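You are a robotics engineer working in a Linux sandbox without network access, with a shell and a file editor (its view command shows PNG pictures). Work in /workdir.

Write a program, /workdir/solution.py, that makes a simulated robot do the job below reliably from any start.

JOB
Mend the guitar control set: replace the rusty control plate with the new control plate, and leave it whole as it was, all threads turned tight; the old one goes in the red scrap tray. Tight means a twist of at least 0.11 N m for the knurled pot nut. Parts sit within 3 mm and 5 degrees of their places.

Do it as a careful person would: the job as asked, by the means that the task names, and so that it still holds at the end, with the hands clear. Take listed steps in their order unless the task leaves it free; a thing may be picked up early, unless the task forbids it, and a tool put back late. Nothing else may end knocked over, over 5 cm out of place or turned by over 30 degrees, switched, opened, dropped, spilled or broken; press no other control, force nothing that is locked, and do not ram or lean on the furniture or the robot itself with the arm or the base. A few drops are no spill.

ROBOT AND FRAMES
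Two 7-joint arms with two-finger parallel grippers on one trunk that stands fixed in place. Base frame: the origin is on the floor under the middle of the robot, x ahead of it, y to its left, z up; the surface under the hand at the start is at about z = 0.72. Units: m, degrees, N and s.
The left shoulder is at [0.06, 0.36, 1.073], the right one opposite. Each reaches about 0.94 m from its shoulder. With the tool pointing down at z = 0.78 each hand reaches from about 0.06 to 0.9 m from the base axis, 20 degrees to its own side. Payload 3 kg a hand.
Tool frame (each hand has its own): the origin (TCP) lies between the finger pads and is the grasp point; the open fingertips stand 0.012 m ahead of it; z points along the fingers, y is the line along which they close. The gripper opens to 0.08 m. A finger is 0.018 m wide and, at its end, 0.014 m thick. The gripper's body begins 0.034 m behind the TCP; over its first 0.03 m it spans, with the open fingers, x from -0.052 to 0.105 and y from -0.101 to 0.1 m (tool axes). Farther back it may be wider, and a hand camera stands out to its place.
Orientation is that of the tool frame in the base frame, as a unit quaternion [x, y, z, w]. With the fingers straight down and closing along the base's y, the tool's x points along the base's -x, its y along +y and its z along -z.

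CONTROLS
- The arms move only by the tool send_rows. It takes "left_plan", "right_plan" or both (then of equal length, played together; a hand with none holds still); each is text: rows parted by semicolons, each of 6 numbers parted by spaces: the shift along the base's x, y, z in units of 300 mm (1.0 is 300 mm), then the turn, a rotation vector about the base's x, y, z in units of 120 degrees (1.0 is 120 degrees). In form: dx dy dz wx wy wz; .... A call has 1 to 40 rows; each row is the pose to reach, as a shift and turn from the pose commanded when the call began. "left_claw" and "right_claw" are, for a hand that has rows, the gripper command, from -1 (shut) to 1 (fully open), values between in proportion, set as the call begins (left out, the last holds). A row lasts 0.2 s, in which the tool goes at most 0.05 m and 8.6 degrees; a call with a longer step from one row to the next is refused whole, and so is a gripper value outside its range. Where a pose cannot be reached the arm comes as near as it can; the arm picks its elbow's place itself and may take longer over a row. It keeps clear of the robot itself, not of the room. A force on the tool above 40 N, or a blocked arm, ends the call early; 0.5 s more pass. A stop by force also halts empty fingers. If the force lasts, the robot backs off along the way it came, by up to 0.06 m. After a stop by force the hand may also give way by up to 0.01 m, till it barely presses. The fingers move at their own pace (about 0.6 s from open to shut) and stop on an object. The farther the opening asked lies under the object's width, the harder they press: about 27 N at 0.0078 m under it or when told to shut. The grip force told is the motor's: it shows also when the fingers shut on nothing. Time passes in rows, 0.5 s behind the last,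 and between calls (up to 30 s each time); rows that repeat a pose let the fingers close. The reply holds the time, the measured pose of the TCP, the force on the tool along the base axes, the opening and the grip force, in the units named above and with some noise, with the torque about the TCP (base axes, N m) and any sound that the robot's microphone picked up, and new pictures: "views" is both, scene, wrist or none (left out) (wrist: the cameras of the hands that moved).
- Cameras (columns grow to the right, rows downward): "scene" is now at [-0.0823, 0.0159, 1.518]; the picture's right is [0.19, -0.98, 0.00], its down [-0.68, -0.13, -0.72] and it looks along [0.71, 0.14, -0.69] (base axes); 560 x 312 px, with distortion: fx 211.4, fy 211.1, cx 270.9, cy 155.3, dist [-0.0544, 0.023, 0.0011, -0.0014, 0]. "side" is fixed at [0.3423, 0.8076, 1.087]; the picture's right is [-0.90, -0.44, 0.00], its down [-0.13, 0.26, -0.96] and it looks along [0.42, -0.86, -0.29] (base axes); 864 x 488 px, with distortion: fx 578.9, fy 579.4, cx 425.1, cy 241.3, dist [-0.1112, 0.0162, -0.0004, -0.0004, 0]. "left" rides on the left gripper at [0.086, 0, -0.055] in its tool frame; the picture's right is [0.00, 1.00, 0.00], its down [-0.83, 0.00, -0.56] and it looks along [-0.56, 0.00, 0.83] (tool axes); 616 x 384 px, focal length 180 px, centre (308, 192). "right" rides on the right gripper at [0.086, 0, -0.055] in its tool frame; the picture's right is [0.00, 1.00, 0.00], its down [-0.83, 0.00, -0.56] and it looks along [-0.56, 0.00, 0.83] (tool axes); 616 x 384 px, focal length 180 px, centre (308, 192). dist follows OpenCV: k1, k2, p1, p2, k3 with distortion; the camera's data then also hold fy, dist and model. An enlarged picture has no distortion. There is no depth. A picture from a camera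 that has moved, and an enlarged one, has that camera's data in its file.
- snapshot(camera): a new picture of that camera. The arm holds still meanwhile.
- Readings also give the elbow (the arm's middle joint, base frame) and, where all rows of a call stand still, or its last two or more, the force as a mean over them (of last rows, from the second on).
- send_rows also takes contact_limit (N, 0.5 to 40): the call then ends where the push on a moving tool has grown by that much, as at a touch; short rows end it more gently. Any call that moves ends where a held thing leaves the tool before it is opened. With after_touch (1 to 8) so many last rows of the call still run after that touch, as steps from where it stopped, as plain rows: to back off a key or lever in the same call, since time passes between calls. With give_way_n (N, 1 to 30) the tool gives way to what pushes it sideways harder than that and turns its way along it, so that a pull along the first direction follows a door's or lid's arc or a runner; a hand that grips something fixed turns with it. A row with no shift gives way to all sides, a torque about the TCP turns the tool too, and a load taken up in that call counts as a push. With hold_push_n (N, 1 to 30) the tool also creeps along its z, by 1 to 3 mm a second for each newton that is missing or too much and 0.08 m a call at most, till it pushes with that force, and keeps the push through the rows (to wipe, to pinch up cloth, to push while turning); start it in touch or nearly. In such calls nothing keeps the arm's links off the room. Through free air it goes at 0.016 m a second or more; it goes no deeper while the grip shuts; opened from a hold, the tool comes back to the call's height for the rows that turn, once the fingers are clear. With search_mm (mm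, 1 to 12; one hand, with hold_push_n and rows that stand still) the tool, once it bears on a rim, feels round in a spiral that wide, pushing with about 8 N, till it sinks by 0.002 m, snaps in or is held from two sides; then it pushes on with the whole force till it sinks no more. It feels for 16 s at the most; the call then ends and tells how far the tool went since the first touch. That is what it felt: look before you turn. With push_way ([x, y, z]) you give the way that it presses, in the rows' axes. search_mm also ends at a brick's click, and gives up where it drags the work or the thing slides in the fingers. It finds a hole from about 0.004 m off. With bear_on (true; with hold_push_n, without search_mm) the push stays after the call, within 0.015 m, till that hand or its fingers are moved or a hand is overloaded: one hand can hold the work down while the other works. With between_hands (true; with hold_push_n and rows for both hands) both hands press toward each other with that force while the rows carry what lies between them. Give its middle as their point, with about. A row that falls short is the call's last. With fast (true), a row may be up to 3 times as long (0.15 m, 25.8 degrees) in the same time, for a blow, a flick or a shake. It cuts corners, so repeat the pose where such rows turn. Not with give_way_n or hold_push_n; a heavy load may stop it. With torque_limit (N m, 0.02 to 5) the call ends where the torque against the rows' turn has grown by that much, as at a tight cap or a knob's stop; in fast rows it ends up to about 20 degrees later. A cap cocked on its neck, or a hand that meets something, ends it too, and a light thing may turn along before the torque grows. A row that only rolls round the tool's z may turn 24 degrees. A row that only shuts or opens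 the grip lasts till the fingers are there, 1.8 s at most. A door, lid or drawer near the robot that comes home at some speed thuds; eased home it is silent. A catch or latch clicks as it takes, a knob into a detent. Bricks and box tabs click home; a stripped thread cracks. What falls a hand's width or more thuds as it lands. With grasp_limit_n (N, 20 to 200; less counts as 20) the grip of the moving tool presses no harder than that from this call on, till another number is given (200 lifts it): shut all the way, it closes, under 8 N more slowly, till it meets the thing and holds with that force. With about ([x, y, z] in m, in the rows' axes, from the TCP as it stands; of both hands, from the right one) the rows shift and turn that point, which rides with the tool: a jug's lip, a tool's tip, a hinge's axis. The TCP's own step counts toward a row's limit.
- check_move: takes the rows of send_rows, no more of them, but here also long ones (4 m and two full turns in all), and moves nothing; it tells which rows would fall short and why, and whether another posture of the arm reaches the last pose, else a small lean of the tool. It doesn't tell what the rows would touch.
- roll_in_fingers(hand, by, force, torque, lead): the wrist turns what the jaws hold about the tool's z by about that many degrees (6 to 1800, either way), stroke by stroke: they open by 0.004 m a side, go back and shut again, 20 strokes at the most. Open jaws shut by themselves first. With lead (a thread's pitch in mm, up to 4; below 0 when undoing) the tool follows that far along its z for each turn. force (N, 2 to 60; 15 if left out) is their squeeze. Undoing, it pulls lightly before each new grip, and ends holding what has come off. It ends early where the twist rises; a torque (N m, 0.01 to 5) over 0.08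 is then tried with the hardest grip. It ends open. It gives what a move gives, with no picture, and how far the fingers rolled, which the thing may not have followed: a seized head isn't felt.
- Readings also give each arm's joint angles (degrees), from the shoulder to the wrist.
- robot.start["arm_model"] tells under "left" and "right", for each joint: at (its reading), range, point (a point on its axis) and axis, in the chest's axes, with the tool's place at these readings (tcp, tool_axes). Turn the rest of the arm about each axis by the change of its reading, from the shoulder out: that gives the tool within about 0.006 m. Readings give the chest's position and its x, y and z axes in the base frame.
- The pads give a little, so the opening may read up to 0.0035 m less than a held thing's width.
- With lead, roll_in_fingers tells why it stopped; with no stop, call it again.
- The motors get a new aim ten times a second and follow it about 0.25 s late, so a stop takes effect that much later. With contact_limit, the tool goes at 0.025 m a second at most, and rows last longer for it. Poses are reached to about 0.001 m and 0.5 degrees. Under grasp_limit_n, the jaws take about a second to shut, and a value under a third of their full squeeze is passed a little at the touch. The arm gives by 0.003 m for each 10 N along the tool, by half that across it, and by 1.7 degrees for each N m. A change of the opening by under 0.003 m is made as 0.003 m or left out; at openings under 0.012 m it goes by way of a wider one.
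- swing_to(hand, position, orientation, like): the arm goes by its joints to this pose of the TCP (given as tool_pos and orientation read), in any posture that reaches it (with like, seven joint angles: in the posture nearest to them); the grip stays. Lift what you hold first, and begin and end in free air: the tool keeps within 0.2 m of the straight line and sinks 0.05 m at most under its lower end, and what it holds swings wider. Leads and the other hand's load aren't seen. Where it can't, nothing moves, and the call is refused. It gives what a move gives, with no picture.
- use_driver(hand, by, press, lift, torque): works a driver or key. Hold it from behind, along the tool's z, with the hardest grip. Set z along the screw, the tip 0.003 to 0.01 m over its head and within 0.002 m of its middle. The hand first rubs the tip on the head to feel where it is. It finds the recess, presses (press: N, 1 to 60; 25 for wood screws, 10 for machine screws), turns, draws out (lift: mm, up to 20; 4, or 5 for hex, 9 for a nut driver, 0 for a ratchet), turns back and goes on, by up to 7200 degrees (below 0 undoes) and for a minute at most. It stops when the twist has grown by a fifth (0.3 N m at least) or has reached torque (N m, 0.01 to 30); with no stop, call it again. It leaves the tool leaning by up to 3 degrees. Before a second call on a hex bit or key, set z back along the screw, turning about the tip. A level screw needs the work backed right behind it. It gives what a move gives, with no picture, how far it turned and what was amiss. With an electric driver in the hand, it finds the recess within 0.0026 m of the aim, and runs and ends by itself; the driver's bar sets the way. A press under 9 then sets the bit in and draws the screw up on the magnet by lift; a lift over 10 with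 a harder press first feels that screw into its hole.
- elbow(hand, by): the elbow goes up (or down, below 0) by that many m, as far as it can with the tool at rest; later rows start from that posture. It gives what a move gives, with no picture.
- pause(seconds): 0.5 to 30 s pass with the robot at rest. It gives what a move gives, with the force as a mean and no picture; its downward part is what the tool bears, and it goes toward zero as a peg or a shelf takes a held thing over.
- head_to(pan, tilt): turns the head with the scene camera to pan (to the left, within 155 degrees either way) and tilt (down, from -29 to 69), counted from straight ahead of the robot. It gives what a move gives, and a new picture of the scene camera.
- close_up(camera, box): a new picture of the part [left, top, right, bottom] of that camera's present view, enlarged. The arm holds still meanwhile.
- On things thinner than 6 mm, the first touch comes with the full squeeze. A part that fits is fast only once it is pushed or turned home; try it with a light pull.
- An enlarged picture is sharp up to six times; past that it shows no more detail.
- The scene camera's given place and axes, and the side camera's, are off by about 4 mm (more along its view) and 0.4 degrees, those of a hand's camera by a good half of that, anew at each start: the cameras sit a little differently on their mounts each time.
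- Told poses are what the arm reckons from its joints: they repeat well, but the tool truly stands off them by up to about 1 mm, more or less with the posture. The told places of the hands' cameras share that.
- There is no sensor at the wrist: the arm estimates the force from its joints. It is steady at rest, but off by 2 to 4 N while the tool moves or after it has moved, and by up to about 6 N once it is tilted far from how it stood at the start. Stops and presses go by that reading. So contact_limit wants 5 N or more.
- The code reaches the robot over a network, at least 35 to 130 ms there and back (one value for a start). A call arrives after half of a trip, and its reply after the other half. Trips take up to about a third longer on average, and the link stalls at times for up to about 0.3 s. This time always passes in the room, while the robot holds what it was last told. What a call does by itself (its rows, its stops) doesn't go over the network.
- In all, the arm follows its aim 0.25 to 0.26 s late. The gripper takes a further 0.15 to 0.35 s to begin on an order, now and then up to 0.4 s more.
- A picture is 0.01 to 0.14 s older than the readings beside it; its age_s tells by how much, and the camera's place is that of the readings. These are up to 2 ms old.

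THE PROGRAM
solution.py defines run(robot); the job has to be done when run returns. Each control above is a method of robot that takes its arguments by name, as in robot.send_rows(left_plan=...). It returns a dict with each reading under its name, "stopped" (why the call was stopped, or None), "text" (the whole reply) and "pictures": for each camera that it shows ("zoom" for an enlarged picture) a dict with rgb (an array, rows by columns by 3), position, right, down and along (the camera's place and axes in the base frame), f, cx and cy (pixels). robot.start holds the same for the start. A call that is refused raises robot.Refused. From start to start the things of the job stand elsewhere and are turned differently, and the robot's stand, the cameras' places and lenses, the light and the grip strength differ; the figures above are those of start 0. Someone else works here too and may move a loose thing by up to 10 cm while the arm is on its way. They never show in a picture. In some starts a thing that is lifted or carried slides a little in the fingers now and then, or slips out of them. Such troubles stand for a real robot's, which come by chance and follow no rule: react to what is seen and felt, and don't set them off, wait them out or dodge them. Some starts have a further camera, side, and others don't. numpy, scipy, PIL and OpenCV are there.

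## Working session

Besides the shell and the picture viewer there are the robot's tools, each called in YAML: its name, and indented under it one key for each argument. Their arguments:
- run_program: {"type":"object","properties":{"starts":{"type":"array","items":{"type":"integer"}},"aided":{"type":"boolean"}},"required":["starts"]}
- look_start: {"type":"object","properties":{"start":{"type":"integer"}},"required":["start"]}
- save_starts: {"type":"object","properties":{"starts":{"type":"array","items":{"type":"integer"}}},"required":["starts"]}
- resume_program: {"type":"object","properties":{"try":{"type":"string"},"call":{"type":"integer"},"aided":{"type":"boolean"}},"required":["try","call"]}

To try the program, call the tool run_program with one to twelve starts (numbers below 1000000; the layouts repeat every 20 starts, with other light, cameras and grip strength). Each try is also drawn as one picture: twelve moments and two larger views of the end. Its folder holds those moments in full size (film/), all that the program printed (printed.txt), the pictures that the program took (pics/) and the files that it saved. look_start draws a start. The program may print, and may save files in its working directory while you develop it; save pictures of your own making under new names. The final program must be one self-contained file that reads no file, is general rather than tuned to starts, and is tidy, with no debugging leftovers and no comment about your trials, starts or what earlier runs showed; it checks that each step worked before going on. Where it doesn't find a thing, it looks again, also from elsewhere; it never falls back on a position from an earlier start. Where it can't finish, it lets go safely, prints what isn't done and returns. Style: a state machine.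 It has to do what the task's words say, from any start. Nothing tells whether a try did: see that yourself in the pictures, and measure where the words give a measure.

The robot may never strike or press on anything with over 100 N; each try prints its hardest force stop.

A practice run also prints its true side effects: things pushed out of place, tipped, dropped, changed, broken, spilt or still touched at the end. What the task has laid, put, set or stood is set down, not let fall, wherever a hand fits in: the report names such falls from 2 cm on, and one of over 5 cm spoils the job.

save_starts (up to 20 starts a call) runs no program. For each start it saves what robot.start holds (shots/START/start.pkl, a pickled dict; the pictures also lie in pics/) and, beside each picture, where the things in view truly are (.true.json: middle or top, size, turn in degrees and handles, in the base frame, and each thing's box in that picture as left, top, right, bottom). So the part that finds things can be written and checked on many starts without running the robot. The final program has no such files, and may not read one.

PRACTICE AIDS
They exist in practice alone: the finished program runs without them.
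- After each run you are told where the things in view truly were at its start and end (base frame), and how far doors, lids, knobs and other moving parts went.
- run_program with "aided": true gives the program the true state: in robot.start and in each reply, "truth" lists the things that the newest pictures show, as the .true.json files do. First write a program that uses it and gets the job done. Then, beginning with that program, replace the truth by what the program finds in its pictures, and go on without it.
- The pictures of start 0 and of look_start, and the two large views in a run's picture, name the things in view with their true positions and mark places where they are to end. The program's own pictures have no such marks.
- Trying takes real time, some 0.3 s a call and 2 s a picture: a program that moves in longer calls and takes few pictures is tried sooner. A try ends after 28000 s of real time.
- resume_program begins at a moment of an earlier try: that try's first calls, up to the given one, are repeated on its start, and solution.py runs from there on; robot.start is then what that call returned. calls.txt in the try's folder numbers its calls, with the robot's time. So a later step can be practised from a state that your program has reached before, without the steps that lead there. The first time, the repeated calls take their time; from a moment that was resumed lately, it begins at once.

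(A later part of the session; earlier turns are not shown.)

run_program:
  starts: [116,117,118,119,120,121,122,123]
  aided: true

```text
start 116: the program ran to its end; ended at 1746 s after 1161 calls; force stops 0; side effects: none; picture: runs/035_start116/film.png
truly, at the start (base frame, m): new control plate middle [0.545, 0.215, 0.739], turned -90.0 degrees; knurled pot nut middle [0.585, 0.016, 0.775], turned -90.0 degrees; knurled control knob middle [0.585, 0.016, 0.79], turned -90.0 degrees; knurled pot nut middle [0.585, -0.038, 0.775], turned -90.0 degrees; knurled control knob middle [0.585, -0.038, 0.79], turned -90.0 degrees; rusty control plate middle [0.585, 0.02, 0.771], turned -90.0 degrees; scrap tray top [0.595, -0.18, 0.733], turned -90.0 degrees; red scrap tray middle [0.595, -0.18, 0.74], turned -90.0 degrees; blue flannel middle [0.73, -0.401, 0.737], its own corners [[0.7, -0.328, 0.721], [0.656, -0.429, 0.722], [0.753, -0.497, 0.727], [0.804, -0.321, 0.723]], 30% lying open; harness holder middle [0.585, 0.02, 0.761], turned -90.0 degrees; repair parts board middle [0.595, 0.02, 0.729], turned -90.0 degrees; repair leaflet middle [0.844, -0.091, 0.853], turned -83.0 degrees
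truly, at the end (base frame, m): new control plate middle [0.587, 0.017, 0.771], turned -90.0 degrees; knurled pot nut middle [0.586, 0.013, 0.775], turned 63.0 degrees; knurled control knob middle [0.428, 0.008, 0.729], turned -77.0 degrees; knurled pot nut middle [0.586, -0.041, 0.775], turned -163.0 degrees; knurled control knob middle [0.528, -0.031, 0.739], turned -58.0 degrees; rusty control plate middle [0.593, -0.181, 0.734], turned -180.0 degrees; scrap tray top [0.596, -0.18, 0.733], turned -90.0 degrees; blue flannel middle [0.73, -0.401, 0.737], its own corners [[0.7, -0.328, 0.721], [0.656, -0.429, 0.722], [0.753, -0.497, 0.727], [0.804, -0.321, 0.723]], 30% lying open; red scrap tray middle [0.596, -0.18, 0.74], turned -90.0 degrees
DROP 59 park middle knob
DROP 260 fit_plate new plate
DROP 420 start_nut middle nut
! 494 tighten_nut the middle nut has not caught its thread
! 711 tighten_nut the middle nut does not get tight
! 812 tighten_nut the middle nut has not caught its thread
! 844 tighten_nut the middle nut has not caught its thread
! 878 start_nut the middle nut did not meet its thread
! 913 start_nut the middle nut did not meet its thread
! 946 tighten_nut the middle nut has not caught its thread
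! 1155 tighten_nut the middle nut does not get tight
Stopped: the middle nut does not get tight. Not done: middle nut, outer knob, middle knob.
calls 1161 t 1746.2 cpu 34

start 117: the program ran to its end; ended at 1323 s after 727 calls; force stops 1, the hardest at 40 N; side effects: none; picture: runs/035_start117/film.png
truly, at the start (base frame, m): new control plate middle [0.545, 0.215, 0.739], turned -90.0 degrees; knurled pot nut middle [0.585, 0.016, 0.775], turned -90.0 degrees; knurled control knob middle [0.585, 0.016, 0.79], turned -90.0 degrees; knurled pot nut middle [0.585, -0.038, 0.775], turned -90.0 degrees; knurled control knob middle [0.585, -0.038, 0.79], turned -90.0 degrees; rusty control plate middle [0.585, 0.02, 0.771], turned -90.0 degrees; scrap tray top [0.595, -0.18, 0.733], turned -90.0 degrees; red scrap tray middle [0.595, -0.18, 0.74], turned -90.0 degrees; blue flannel middle [0.73, -0.401, 0.737], its own corners [[0.7, -0.328, 0.721], [0.656, -0.429, 0.722], [0.753, -0.497, 0.727], [0.804, -0.321, 0.723]], 30% lying open; repair leaflet middle [0.841, -0.041, 0.853], turned -93.0 degrees; harness holder middle [0.585, 0.02, 0.761], turned -90.0 degrees; repair parts board middle [0.595, 0.02, 0.729], turned -90.0 degrees
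truly, at the end (base frame, m): new control plate middle [0.585, 0.017, 0.771], turned -90.0 degrees; knurled pot nut middle [0.585, 0.014, 0.775], turned -125.0 degrees; knurled control knob middle [0.585, 0.014, 0.79], turned 114.0 degrees; knurled pot nut middle [0.585, -0.04, 0.775], turned 134.0 degrees; knurled control knob middle [0.585, -0.04, 0.79], turned -92.0 degrees; rusty control plate middle [0.595, -0.184, 0.734], turned -1.0 degrees; scrap tray top [0.596, -0.184, 0.733], turned -90.0 degrees; blue flannel middle [0.73, -0.401, 0.737], its own corners [[0.7, -0.328, 0.721], [0.656, -0.429, 0.722], [0.753, -0.497, 0.727], [0.804, -0.321, 0.723]], 30% lying open; red scrap tray middle [0.596, -0.184, 0.74], turned -90.0 degrees
DROP 41 park outer knob
DROP 89 park middle knob
DROP 248 scrap_plate rusty plate
DROP 324 fit_plate new plate
! 356 pick_up the new plate is not in the fingers
DROP 426 pick_up outer nut
! 428 pick_up the outer nut is not in the fingers
! 617 pick_up the outer knob is not where it was
! 657 pick_up the middle knob is not where it was
The new plate is on, the nuts are tight, the knobs are fast and the rusty plate is in the tray.
calls 727 t 1322.5 cpu 66

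start 118: the program ran to its end; ended at 947 s after 565 calls; force stops 0; side effects: cp old was dropped, not set down; rusty control plate was let fall 6 cm into its place; picture: runs/035_start118/film.png
truly, at the start (base frame, m): new control plate middle [0.595, 0.165, 0.739], turned -90.0 degrees; knurled pot nut middle [0.635, -0.034, 0.775], turned -90.0 degrees; knurled control knob middle [0.635, -0.034, 0.79], turned -90.0 degrees; knurled pot nut middle [0.635, -0.088, 0.775], turned -90.0 degrees; knurled control knob middle [0.635, -0.088, 0.79], turned -90.0 degrees; rusty control plate middle [0.635, -0.03, 0.771], turned -90.0 degrees; scrap tray top [0.645, -0.23, 0.733], turned -90.0 degrees; red scrap tray middle [0.645, -0.23, 0.74], turned -90.0 degrees; harness holder middle [0.635, -0.03, 0.761], turned -90.0 degrees; repair parts board middle [0.645, -0.03, 0.729], turned -90.0 degrees; blue flannel middle [0.78, -0.451, 0.737], its own corners [[0.75, -0.378, 0.721], [0.706, -0.479, 0.722], [0.803, -0.547, 0.727], [0.854, -0.371, 0.723]], 30% lying open
truly, at the end (base frame, m): new control plate middle [0.637, -0.031, 0.771], turned -90.0 degrees; knurled pot nut middle [0.636, -0.034, 0.775], turned 71.0 degrees; knurled control knob middle [0.636, -0.034, 0.79], turned -86.0 degrees; knurled pot nut middle [0.636, -0.088, 0.775], turned 103.0 degrees; knurled control knob middle [0.636, -0.088, 0.79], turned -89.0 degrees; rusty control plate middle [0.644, -0.209, 0.734], turned -177.0 degrees; scrap tray top [0.645, -0.228, 0.733], turned -91.0 degrees; red scrap tray middle [0.645, -0.228, 0.74], turned -91.0 degrees; blue flannel middle [0.78, -0.451, 0.737], its own corners [[0.75, -0.378, 0.721], [0.706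, -0.479, 0.722], [0.803, -0.547, 0.727], [0.854, -0.371, 0.723]], 30% lying open
DROP 57 park middle knob
DROP 135 park outer nut
DROP 207 park middle nut
DROP 229 scrap_plate rusty plate
DROP 269 fit_plate new plate
! 403 pick_up the middle nut is not where it was
The new plate is on, the nuts are tight, the knobs are fast and the rusty plate is in the tray.
calls 565 t 946.7 cpu 33

start 119: the program ran to its end; ended at 1383 s after 740 calls; force stops 0; side effects: none; picture: runs/035_start119/film.png
truly, at the start (base frame, m): new control plate middle [0.645, 0.165, 0.739], turned -90.0 degrees; knurled pot nut middle [0.685, -0.034, 0.775], turned -90.0 degrees; knurled control knob middle [0.685, -0.034, 0.79], turned -90.0 degrees; knurled pot nut middle [0.685, -0.088, 0.775], turned -90.0 degrees; knurled control knob middle [0.685, -0.088, 0.79], turned -90.0 degrees; rusty control plate middle [0.685, -0.03, 0.771], turned -90.0 degrees; scrap tray top [0.695, -0.23, 0.733], turned -90.0 degrees; harness holder middle [0.685, -0.03, 0.761], turned -90.0 degrees; red scrap tray middle [0.695, -0.23, 0.74], turned -90.0 degrees; repair parts board middle [0.695, -0.03, 0.729], turned -90.0 degrees; repair leaflet middle [0.954, -0.001, 0.853], turned -91.0 degrees
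truly, at the end (base frame, m): new control plate middle [0.685, -0.033, 0.771], turned -91.0 degrees; knurled pot nut middle [0.685, -0.037, 0.775], turned -116.0 degrees; knurled control knob middle [0.685, -0.037, 0.79], turned -87.0 degrees; knurled pot nut middle [0.685, -0.091, 0.775], turned -115.0 degrees; knurled control knob middle [0.685, -0.091, 0.79], turned -88.0 degrees; rusty control plate middle [0.696, -0.229, 0.734], turned 180.0 degrees; scrap tray top [0.695, -0.23, 0.733], turned -90.0 degrees; red scrap tray middle [0.695, -0.23, 0.74], turned -90.0 degrees
DROP 244 fit_plate new plate
DROP 447 pick_up outer nut
! 449 pick_up the outer nut is not in the fingers
DROP 673 fit_knob outer knob
The new plate is on, the nuts are tight, the knobs are fast and the rusty plate is in the tray.
calls 740 t 1383.2 cpu 93

start 120: the program ran to its end; ended at 1224 s after 669 calls; force stops 0; side effects: none; picture: runs/035_start120/film.png
truly, at the start (base frame, m): new control plate middle [0.695, 0.315, 0.739], turned -90.0 degrees; knurled pot nut middle [0.735, 0.116, 0.775], turned -90.0 degrees; knurled control knob middle [0.735, 0.116, 0.79], turned -90.0 degrees; knurled pot nut middle [0.735, 0.062, 0.775], turned -90.0 degrees; knurled control knob middle [0.735, 0.062, 0.79], turned -90.0 degrees; rusty control plate middle [0.735, 0.12, 0.771], turned -90.0 degrees; scrap tray top [0.745, -0.08, 0.733], turned -90.0 degrees; red scrap tray middle [0.745, -0.08, 0.74], turned -90.0 degrees; harness holder middle [0.735, 0.12, 0.761], turned -90.0 degrees; repair parts board middle [0.745, 0.12, 0.729], turned -90.0 degrees; blue flannel middle [0.88, -0.301, 0.737], its own corners [[0.85, -0.228, 0.721], [0.806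, -0.329, 0.722], [0.903, -0.397, 0.727], [0.954, -0.221, 0.723]], 30% lying open
truly, at the end (base frame, m): new control plate middle [0.735, 0.119, 0.771], turned -90.0 degrees; knurled pot nut middle [0.735, 0.116, 0.775], turned 135.0 degrees; knurled control knob middle [0.735, 0.116, 0.79], turned 21.0 degrees; knurled pot nut middle [0.735, 0.062, 0.775], turned 42.0 degrees; knurled control knob middle [0.735, 0.062, 0.79], turned -90.0 degrees; rusty control plate middle [0.744, -0.079, 0.734], turned 180.0 degrees; scrap tray top [0.745, -0.077, 0.733], turned -91.0 degrees
DROP 57 park middle knob
DROP 224 scrap_plate rusty plate
DROP 318 fit_plate new plate
DROP 578 fit_knob outer knob
The new plate is on, the nuts are tight, the knobs are fast and the rusty plate is in the tray.
calls 669 t 1223.7 cpu 62

start 121: the program ran to its end; ended at 911 s after 532 calls; force stops 0; side effects: cp old was dropped, not set down; rusty control plate was let fall 5 cm into its place; picture: runs/035_start121/film.png
truly, at the start (base frame, m): new control plate middle [0.645, 0.115, 0.739], turned -90.0 degrees; knurled pot nut middle [0.685, -0.084, 0.775], turned -90.0 degrees; knurled control knob middle [0.685, -0.084, 0.79], turned -90.0 degrees; knurled pot nut middle [0.685, -0.138, 0.775], turned -90.0 degrees; knurled control knob middle [0.685, -0.138, 0.79], turned -90.0 degrees; rusty control plate middle [0.685, -0.08, 0.771], turned -90.0 degrees; scrap tray top [0.695, -0.28, 0.733], turned -90.0 degrees; red scrap tray middle [0.695, -0.28, 0.74], turned -90.0 degrees; harness holder middle [0.685, -0.08, 0.761], turned -90.0 degrees; repair parts board middle [0.695, -0.08, 0.729], turned -90.0 degrees
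truly, at the end (base frame, m): new control plate middle [0.683, -0.082, 0.771], turned -91.0 degrees; knurled pot nut middle [0.683, -0.086, 0.775], turned -114.0 degrees; knurled control knob middle [0.683, -0.086, 0.79], turned -91.0 degrees; knurled pot nut middle [0.683, -0.14, 0.775], turned -115.0 degrees; knurled control knob middle [0.683, -0.14, 0.79], turned -69.0 degrees; rusty control plate middle [0.695, -0.255, 0.734], turned 180.0 degrees; scrap tray top [0.695, -0.28, 0.733], turned -90.0 degrees; red scrap tray middle [0.695, -0.28, 0.74], turned -90.0 degrees
DROP 41 park outer knob
DROP 129 park outer nut
DROP 221 scrap_plate rusty plate
The new plate is on, the nuts are tight, the knobs are fast and the rusty plate is in the tray.
calls 532 t 911.1 cpu 24

start 122: the program ran to its end; ended at 1139 s after 657 calls; force stops 0; side effects: none; picture: runs/035_start122/film.png
truly, at the start (base frame, m): new control plate middle [0.545, 0.165, 0.739], turned -90.0 degrees; knurled pot nut middle [0.585, -0.034, 0.775], turned -90.0 degrees; knurled control knob middle [0.585, -0.034, 0.79], turned -90.0 degrees; knurled pot nut middle [0.585, -0.088, 0.775], turned -90.0 degrees; knurled control knob middle [0.585, -0.088, 0.79], turned -90.0 degrees; rusty control plate middle [0.585, -0.03, 0.771], turned -90.0 degrees; scrap tray top [0.595, -0.23, 0.733], turned -90.0 degrees; harness holder middle [0.585, -0.03, 0.761], turned -90.0 degrees; red scrap tray middle [0.595, -0.23, 0.74], turned -90.0 degrees; repair parts board middle [0.595, -0.03, 0.729], turned -90.0 degrees
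truly, at the end (base frame, m): new control plate middle [0.582, -0.03, 0.771], turned -91.0 degrees; knurled pot nut middle [0.563, -0.023, 0.747], turned 88.0 degrees; knurled control knob middle [0.429, -0.071, 0.73], turned -90.0 degrees; knurled pot nut middle [0.582, -0.088, 0.775], turned 48.0 degrees; knurled control knob middle [0.466, -0.062, 0.73], turned -90.0 degrees; rusty control plate middle [0.592, -0.23, 0.734], turned 180.0 degrees; scrap tray top [0.595, -0.23, 0.733], turned -90.0 degrees; red scrap tray middle [0.595, -0.23, 0.74], turned -90.0 degrees; blue flannel middle [0.73, -0.451, 0.737], its own corners [[0.7, -0.378, 0.721], [0.656, -0.479, 0.722], [0.753, -0.547, 0.727], [0.804, -0.371, 0.723]], 30% lying open
DROP 123 park outer nut
DROP 250 fit_plate new plate
DROP 436 start_nut middle nut
! 484 find the middle nut is not to be seen
! 517 find the middle nut is not to be seen
! 554 find the middle nut is not to be seen
! 591 find the middle nut is not to be seen
! 620 find the middle nut is not to be seen
! 653 find the middle nut is not to be seen
Stopped: the middle nut is not to be seen. Not done: middle nut, outer knob, middle knob.
calls 657 t 1139.3 cpu 54

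start 123: the program ran to its end; ended at 1188 s after 683 calls; force stops 0; side effects: none; picture: runs/035_start123/film.png
truly, at the start (base frame, m): new control plate middle [0.695, 0.165, 0.739], turned -90.0 degrees; knurled pot nut middle [0.735, -0.034, 0.775], turned -90.0 degrees; knurled control knob middle [0.735, -0.034, 0.79], turned -90.0 degrees; knurled pot nut middle [0.735, -0.088, 0.775], turned -90.0 degrees; knurled control knob middle [0.735, -0.088, 0.79], turned -90.0 degrees; rusty control plate middle [0.735, -0.03, 0.771], turned -90.0 degrees; scrap tray top [0.745, -0.23, 0.733], turned -90.0 degrees; red scrap tray middle [0.745, -0.23, 0.74], turned -90.0 degrees; harness holder middle [0.735, -0.03, 0.761], turned -90.0 degrees; repair parts board middle [0.745, -0.03, 0.729], turned -90.0 degrees; blue flannel middle [0.88, -0.451, 0.737], its own corners [[0.85, -0.378, 0.721], [0.806, -0.478, 0.722], [0.903, -0.547, 0.727], [0.954, -0.371, 0.723]], 30% lying open
truly, at the end (base frame, m): new control plate middle [0.733, -0.029, 0.771], turned -91.0 degrees; knurled pot nut middle [0.734, -0.032, 0.775], turned -117.0 degrees; knurled control knob middle [0.619, -0.034, 0.73], turned -70.0 degrees; knurled pot nut middle [0.733, -0.086, 0.775], turned -122.0 degrees; knurled control knob middle [0.733, -0.086, 0.79], turned -111.0 degrees; rusty control plate middle [0.743, -0.23, 0.734], turned -180.0 degrees; scrap tray top [0.745, -0.23, 0.733], turned -90.0 degrees
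DROP 39 park outer knob
DROP 60 park middle knob
DROP 253 pick_up new plate
! 255 pick_up the new plate is not in the fingers
! 384 pick_up the middle nut is not where it was
! 533 pick_up the right hand was stopped on its way
! 580 fit_knob the middle knob does not go onto its shaft
! 589 fit_knob the middle knob does not go onto its shaft
! 619 fit_knob the right hand was stopped on its way
! 626 fit_knob the middle knob does not go onto its shaft
! 660 fit_knob the middle knob does not go onto its shaft
! 669 fit_knob the middle knob does not go onto its shaft
Stopped: the middle knob does not go onto its shaft. Not done: middle knob.
calls 683 t 1188.4 cpu 32
```

```bash
cd /workdir/dev; ls; wc -l src/*; cat src/a_head.py src/c_arm.py
```

```text
build.sh
data.py
e1.py
e2.py
e3.py
e4.py
e5.py
e6.py
fall.pkl
fall_data.py
g1.pkl
g1.py
g2.py
g3.py
lib0.py
mont.py
p1.py
p2.py
picks.py
rd.py
show.sh
slips.py
src
src_c4
sub.py
sw.py
sw2.py
sw3.py
t1.py
t2.py
t3.py
t4.py
t5.py
t6.py
t7.py
tw.py
v1.py
vis0.py
    179 src/a_head.py
    253 src/b_vision.py
    162 src/c_arm.py
    221 src/d_bench.py
    616 src/e_job.py
      0 src/old
     12 src/x1.py
      9 src/x2.py
     26 src/x3.py
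     16 src/x4.py
     37 src/x5.py
     95 src/z_hooks.py
   1626 total
"""Replace the rusty plate of a guitar control set.

A state machine pulls the two knobs, undoes the two nuts, lays the old plate in the scrap tray, fits the new plate,
tightens the nuts and pushes the knobs home. Things are found by fitting their outlines to the hand cameras' pictures.

Lengths are in metres and angles in degrees. A pose is (x, y, z, roll, pitch, yaw) in the base frame. A hand's heading
is the level direction in which its camera looks; the fingers close across it.
"""
from collections import Counter, namedtuple
from contextlib import suppress
from enum import Enum

import cv2
import numpy as np
from scipy.spatial.transform import Rotation, Slerp

MM = 0.001
UP = np.array([0.0, 0.0, 1.0])
TABLE_Z = 0.72
BOARD_Z = TABLE_Z + 9 * MM
CLEAR_Z = BOARD_Z + 0.097
CELL = 2 * MM
FREE_BEHIND, PLATE_LANE = 0.135, 0.11

FINGERS_DOWN = Rotation.from_quat([0, 1, 0, 0])
CAMERA_PLACE = np.array([0.086, 0.0, -0.055])
CAMERA_AXES = np.array([[0, 1, 0], [-0.8268, 0, -0.5625], [-0.5625, 0, 0.8268]])
CAMERA_FOCAL, CAMERA_HALF = 180.0, np.array([308, 192])
FINGERTIP, PLAY = 12.5 * MM, 10 * MM
WRIST_BACK, WRIST_REACH = 0.21, 0.79
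LEAN_BACK, LEAN_AHEAD = -20, 38

POTS = (58 * MM, 4 * MM)
PLATE_SEAT, NUT_SEAT, THREAD_TOP, KNOB_SEAT, SHAFT_TOP = 41 * MM, 43 * MM, 48 * MM, 51 * MM, 64 * MM
BASE_TOP, KNOB_RADIUS, KNOB_HEIGHT, TRAY_FLOOR = 10.55 * MM, 9.7 * MM, 19.8 * MM, 4 * MM
LEAD = 0.8 * MM / 360
STROKE, THREAD_STROKES = 270.0, 8
NUT_SQUEEZE, KNOB_PUSH = 36, 26


# ---------------------------------------------------------------- geometry

def wrap(angle, period=360.0):
    return (angle + period / 2) % period - period / 2


def direction(angle):
    return np.array([np.cos(np.radians(angle)), np.sin(np.radians(angle)), 0.0])


def bearing(vector):
    return float(np.degrees(np.arctan2(vector[1], vector[0])))


def apart(a, b):
    """Level distance between two points."""
    return float(np.hypot(a[0] - b[0], a[1] - b[1]))


def yawed(angle):
    return Rotation.from_euler("z", angle, degrees=True)


def turn_of(pose):
    return Rotation.from_euler("xyz", pose[3:], degrees=True)


def pose_of(position, turn):
    return np.r_[position, turn.as_euler("xyz", degrees=True)]


def tilt(pose):
    return float(np.degrees(np.arccos(np.clip(turn_of(pose).apply(UP)[2], -1, 1))))


def level_pose(position, yaw=0.0):
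    return np.r_[position[:3], 0.0, 0.0, yaw]


def hand_pose(position, heading, lean=0.0):
    """Fingers down; a lean tips the wrist toward the heading."""
    return pose_of(position, yawed(heading) * FINGERS_DOWN * Rotation.from_euler("y", lean, degrees=True))


def raised(pose, height):
    return pose + [0, 0, height, 0, 0, 0]


def compose(outer, inner):
    return pose_of(point_on(outer, *inner[:3]), turn_of(outer) * turn_of(inner))


def inverse(pose):
    back = turn_of(pose).inv()
    return pose_of(-back.apply(pose[:3]), back)


def point_on(pose, along=0.0, across=0.0, height=0.0):
    return pose[:3] + turn_of(pose).apply([along, across, height])


# ---------------------------------------------------------------- shapes
# A shape is a list of (kind, vertices), nearest the camera first. A "solid" shows its silhouette and hides what
# follows, a "cover" only hides, and a "loop" is a closed edge. The builders take millimetres.

def ring(radius, z, along=0.0, corners=32):
    angles = np.linspace(0, 2 * np.pi, corners, endpoint=False)
    return np.c_[along + radius * np.cos(angles), radius * np.sin(angles), np.full(corners, z)] * MM


def lathe(*profile):
    return np.vstack([ring(radius, z) for radius, z in profile])


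def rectangle(length, width, z, along=0.0):
    return np.array([[along + x * length / 2, y * width / 2, z] for x, y in ((1, 1), (-1, 1), (-1, -1), (1, -1))]) * MM


def block(length, width, bottom, top, bevel=0.0):
    return np.vstack([rectangle(length, width, bottom), rectangle(length, width, top - bevel),
                      rectangle(length - 2 * bevel, width - 2 * bevel, top)])


def hull(points):
    return points[cv2.convexHull(points[:, :2].astype(np.float32), returnPoints=False)[:, 0]]


def shifted(shape, along=0.0, height=0.0):
    return [(kind, vertices + [along, 0, height]) for kind, vertices in shape]


def placed(shape, pose):
    turn = turn_of(pose).as_matrix()
    return [(kind, vertices @ turn.T + pose[:3]) for kind, vertices in shape]


def fingers(opening):
    """What the gripper hides, in the tool frame."""
    half = opening / MM / 2
    sections = ((-0.5, 15, 9.7, 12.5), (-0.5, 15, 9.7, -8), (3, 28, 12, -30), (0, 30, 12, -46))
    covers = [np.array([[x * depth, side * (half + y), z] for inner, outer, depth, z in pair
                        for x in (-1, 1) for y in (inner, outer)]) * MM
              for side in (-1, 1) for pair in zip(sections, sections[1:])]
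    return [("cover", vertices) for vertices in covers + [block(50, 200, -50, -38)]]


def gripper_points(opening):
    """Points all through the fingers, the gripper's body and the wrist, in the tool frame."""
    half = opening / MM / 2
    boxes = (np.mgrid[-9:9:4j, half:half + 14:3j, -8:10:3j], np.mgrid[-12:12:4j, half:half + 28:5j, -34:-20:2j],
             np.mgrid[-52:105:24j, 0:101:15j, -64:-34:4j], np.mgrid[-55:55:14j, 0:55:7j, -200:-64:14j])
    points = np.vstack([box.reshape(3, -1).T for box in boxes]) * MM
    return np.vstack([points, points * [1, -1, 1]])


PLATE_RIM = hull(np.vstack([ring(18.8, 2, 62.05, 48), ring(12.8, 2, -68.1, 48)]))
PLATE_CUTS = [ring(5.05, 2, 58), ring(5.05, 2, 4), rectangle(27.9, 5, 2, -48.2)]
PLATE = [("loop", cut) for cut in PLATE_CUTS] + [("solid", np.vstack([PLATE_RIM, PLATE_RIM - 2 * MM * UP]))]
KNOB = [("solid", lathe((9.7, 0), (9.7, 11.8), (9.0, 15.2), (7.1, 17.9), (4.9, 19.3), (2.6, 19.8)))]
NUT = [("loop", ring(5.2, 6)), ("loop", ring(7.8, 6)), ("solid", lathe((7.8, 0), (7.8, 6)))]
SHAFT = [("loop", ring(2.15, 64)), ("solid", lathe((3, 50), (3, 63.2), (2.15, 64)))]
BUSH = [("solid", lathe((4.75, 43), (4.75, 50)))]
STAND = [("cover", block(170, 32, 9, 41)), ("solid", block(189.3, 78.9, 0, 10.55, 0.4))]
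TRAY = [("loop", rectangle(194, 94, 21)), ("solid", block(199.4, 99.4, 0, 20.6))]
TRAY_WALLS = [("cover", block(*size, 0, 21) + way * MM * np.array(place))
              for size, place in (((200, 3), (0, 48.5, 0)), ((3, 100), (98.5, 0, 0))) for way in (-1, 1)]
LEVER = [("cover", block(28, 6, 41, 62) - [48.2 * MM, 0, 0])]
BOARD = [("cover", block(210, 580, -9, 0) + [10 * MM, 0, 0])]
RIBS = [("cover", block(8, 24, -9, 0) + [along * MM, 0, 0]) for along in (-55, 55)]

# What a search looks for: level outlines, and weights on log red, green and blue that tell the thing from the bench.
Look = namedtuple("Look", "outlines tint cell yaw_period")
HOLDER_LOOK = Look([rectangle(190, 80, 9), PLATE_RIM + PLATE_SEAT * UP], (-1, 0, 0.3), 2.5 * MM, 360)
TRAY_LOOK = Look([rectangle(198, 98, 20)], (1, -1, 0), 2.5 * MM, 180)
NEW_LOOK = Look([PLATE_RIM], (-1, 0, 1), 2 * MM, 360)
RUSTY_LOOK = Look([PLATE_RIM], (1, -1.4, 0), 2 * MM, 360)
KNOB_LOOK = Look([ring(11, 10)], (-0.5, 0, 0), 1.5 * MM, 1)
NUT_LOOK = Look([ring(7.8, 5), ring(5.2, 6)], (0, 0, -1), 0.7 * MM, 1)



# ---------------------------------------------------------------- motion

class Setback(Exception):
    """A step went wrong; another attempt may mend it."""


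class Arm:
    """One arm with its gripper and camera. Moves are planned from the measured pose."""

    def __init__(self, robot, name):
        self.robot, self.name = robot, name
        self.side = 1 if name == "left" else -1
        self.shoulder = np.array([0.06, 0.36 * self.side, 1.073])
        self.mount, self.calibrated, self.snaps = np.zeros(6), False, 0
        self.pose = self.opening = self.squeeze = self.load = None
        self.read(robot.start)

    def read(self, reply):
        self.pose = pose_of(reply[f"{self.name}_tool_pos"], Rotation.from_quat(reply[f"{self.name}_orientation"]))
        self.opening, self.squeeze = reply[f"{self.name}_width"], reply[f"{self.name}_grip_force"]
        self.load = -reply[f"{self.name}_force"][2]
        self.snaps += "snap" in reply["text"]
        return reply

    @property
    def gripping(self):
        return self.squeeze > 5 and self.opening > 1.2 * MM

    def neutral(self, position):
        """The heading that puts the last joint in the middle of its range."""
        return bearing(position[:3] - self.shoulder) - 54 * self.side

    def heading(self, pose):
        return self.neutral(pose) + wrap(bearing(turn_of(pose).apply([-1, 0, 0])) - self.neutral(pose))

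    def stretch(self, pose):
        return apart(point_on(pose, height=-WRIST_BACK), self.shoulder)

    def effort(self, pose):
        """How awkward a pose is for the arm; infinite out of its reach."""
        stretch, swing = self.stretch(pose), abs(self.heading(pose) - self.neutral(pose))
        return 10 * stretch + swing / 50 if stretch < WRIST_REACH and swing < 155 else np.inf

    def drawn_in(self, pose):
        """The pose, shifted toward the shoulder as far as is needed to reach it."""
        excess = max(self.stretch(pose) - WRIST_REACH + 0.01, 0)
        return pose + np.r_[excess * direction(bearing(self.shoulder - pose[:3])), 0, 0, 0]

    def play(self, rows, opening=None, **limits):
        """Runs rows of shifts and rotation vectors; tells whether the call was stopped."""
        scaled = np.asarray(rows, float) / ([0.3] * 3 + [120] * 3)
        order = {f"{self.name}_plan": "; ".join(" ".join(f"{value:.6f}" for value in row) for row in scaled)}
        if opening is not None:
            order[f"{self.name}_claw"] = float(np.clip(opening / 0.04 - 1, -1, 1))
        return bool(self.read(self.robot.send_rows(**order, **limits))["stopped"])

    def rest(self, opening=None, **limits):
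        self.play([np.zeros(6)], opening, **limits)

    def move(self, goal, pace=0.04, **options):
        """Goes straight to a pose through free air, turning the way that the last joint allows."""
        first, last = self.heading(self.pose), self.heading(goal)
        ends = yawed(-first) * turn_of(self.pose), yawed(-last) * turn_of(goal)
        tilts = Slerp([0, 1], Rotation.from_quat([end.as_quat() for end in ends]))
        angle = abs(last - first) + np.degrees((ends[1] * ends[0].inv()).magnitude())
        shift = goal[:3] - self.pose[:3]
        count = int(np.ceil(max(np.linalg.norm(shift) / pace, angle / 8, 1)))
        shares = np.arange(1, min(count, 21) + 1) / count
        turns = [yawed(first + share * (last - first)) * tilts(share) * turn_of(self.pose).inv() for share in shares]
        rows = [np.r_[share * shift, turn.as_rotvec(degrees=True)] for share, turn in zip(shares, turns)]
        intended = self.pose[:3] + rows[-1][:3]
        if self.play(rows + rows[-1:] * 2, **options):
            raise Setback(f"the {self.name} hand was stopped on its way")
        if np.linalg.norm(self.pose[:3] - intended) > 6 * MM:
            raise Setback(f"the {self.name} hand fell short of its aim")
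        if count > len(rows):
            self.move(goal, pace, **options)

    def settle(self, goal, tolerance=0.5 * MM):
        for _ in range(2):
            if np.linalg.norm(goal[:3] - self.pose[:3]) > tolerance:
                self.move(goal)

    def travel(self, goal):
        """Goes to a pose by way of a height that clears the work."""
        turn = np.degrees((turn_of(goal) * turn_of(self.pose).inv()).magnitude())
        if apart(goal, self.pose) > 8 * MM or turn > 5:
            self.rise_to(CLEAR_Z)
            self.move(raised(goal, max(CLEAR_Z - goal[2], 0)), 0.025 if self.gripping else 0.04)
        self.approach(goal)

    def approach(self, goal):
        """Goes straight to a pose near the work, ready to stop at a touch."""
        if np.linalg.norm(goal[:3] - self.pose[:3]) > 2 * MM:
            self.move(goal, 0.025, contact_limit=12)

    def rise_to(self, z):
        if self.pose[2] < z - 2 * MM:
            self.move(raised(self.pose, z - self.pose[2]), 0.02)

    def lift(self, height, pace=4 * MM, **limits):
        """Shifts up, or down if the height is negative; tells whether the call was stopped."""
        count = int(np.ceil(abs(height) / pace))
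        return self.play(np.outer(np.arange(1, count + 1) / count, [0, 0, height, 0, 0, 0]), **limits)

    def hoist(self, height, pace=4 * MM):
        """Lifts what the fingers hold; tells whether it came free, and puts it back if it did not."""
        before = self.pose[2]
        self.lift(height, pace, contact_limit=20)
        if self.gripping and self.load > 7:
            self.lift(before - self.pose[2], contact_limit=20)
            return False
        return True

    def feel(self, depth, force=5):
        """Creeps down; tells whether it touched something."""
        return self.lift(-depth, 1 * MM, contact_limit=force)

    def descend(self, goal):
        """Goes down to a pose below, where nothing should be met."""
        self.settle(raised(goal, self.pose[2] - goal[2]))
        self.move(goal, 5 * MM, contact_limit=9)

    def roll(self, angle, rise=0.0):
        """Turns about the upright fingers."""
        count = max(int(np.ceil(abs(angle) / 23)), 1)
        if self.play(np.outer(np.arange(1, count + 1) / count, [0, 0, rise, 0, 0, angle])):
            raise Setback(f"the {self.name} hand was stopped as it turned")

    def slips_round(self):
        """Turns clockwise in short steps; tells whether the fingers ride over the corners of what they hold."""
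        openings = []
        for step in range(14):
            self.roll(-10)
            openings.append(self.opening)
            if step > 4 and np.ptp(openings) > 0.65 * MM and openings[-1] - openings[-2] > 0.2 * MM:
                return True
        return False

    def yields_to_pull(self):
        """Pulls lightly at what the fingers hold; tells whether it comes along."""
        before = self.pose[2]
        self.lift(2 * MM)
        if self.pose[2] - before > 1.2 * MM:
            return True
        self.lift(-2 * MM)
        return False

    def look(self, target, zoom):
        """An enlarged picture round a point."""
        seen = CAMERA_AXES @ (compose(inverse(self.pose), level_pose(target))[:3] - CAMERA_PLACE)
        half = CAMERA_HALF / zoom
        middle = np.clip(CAMERA_HALF + CAMERA_FOCAL * seen[:2] / max(seen[2], 0.01), half, 2 * CAMERA_HALF - half)
        box = [int(round(value)) for value in np.r_[middle - half, middle + half]]
        picture = self.robot.close_up(camera=self.name, box=box)["pictures"]["zoom"]
        return View(picture, self.pose, self.opening, self.mount)

    def withdraw(self):
        self.rise_to(CLEAR_Z + 0.05)
        self.move(hand_pose([0.42, 0.45 * self.side, 1.0], 0), opening=0.08)wc: src/old: Is a directory
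```

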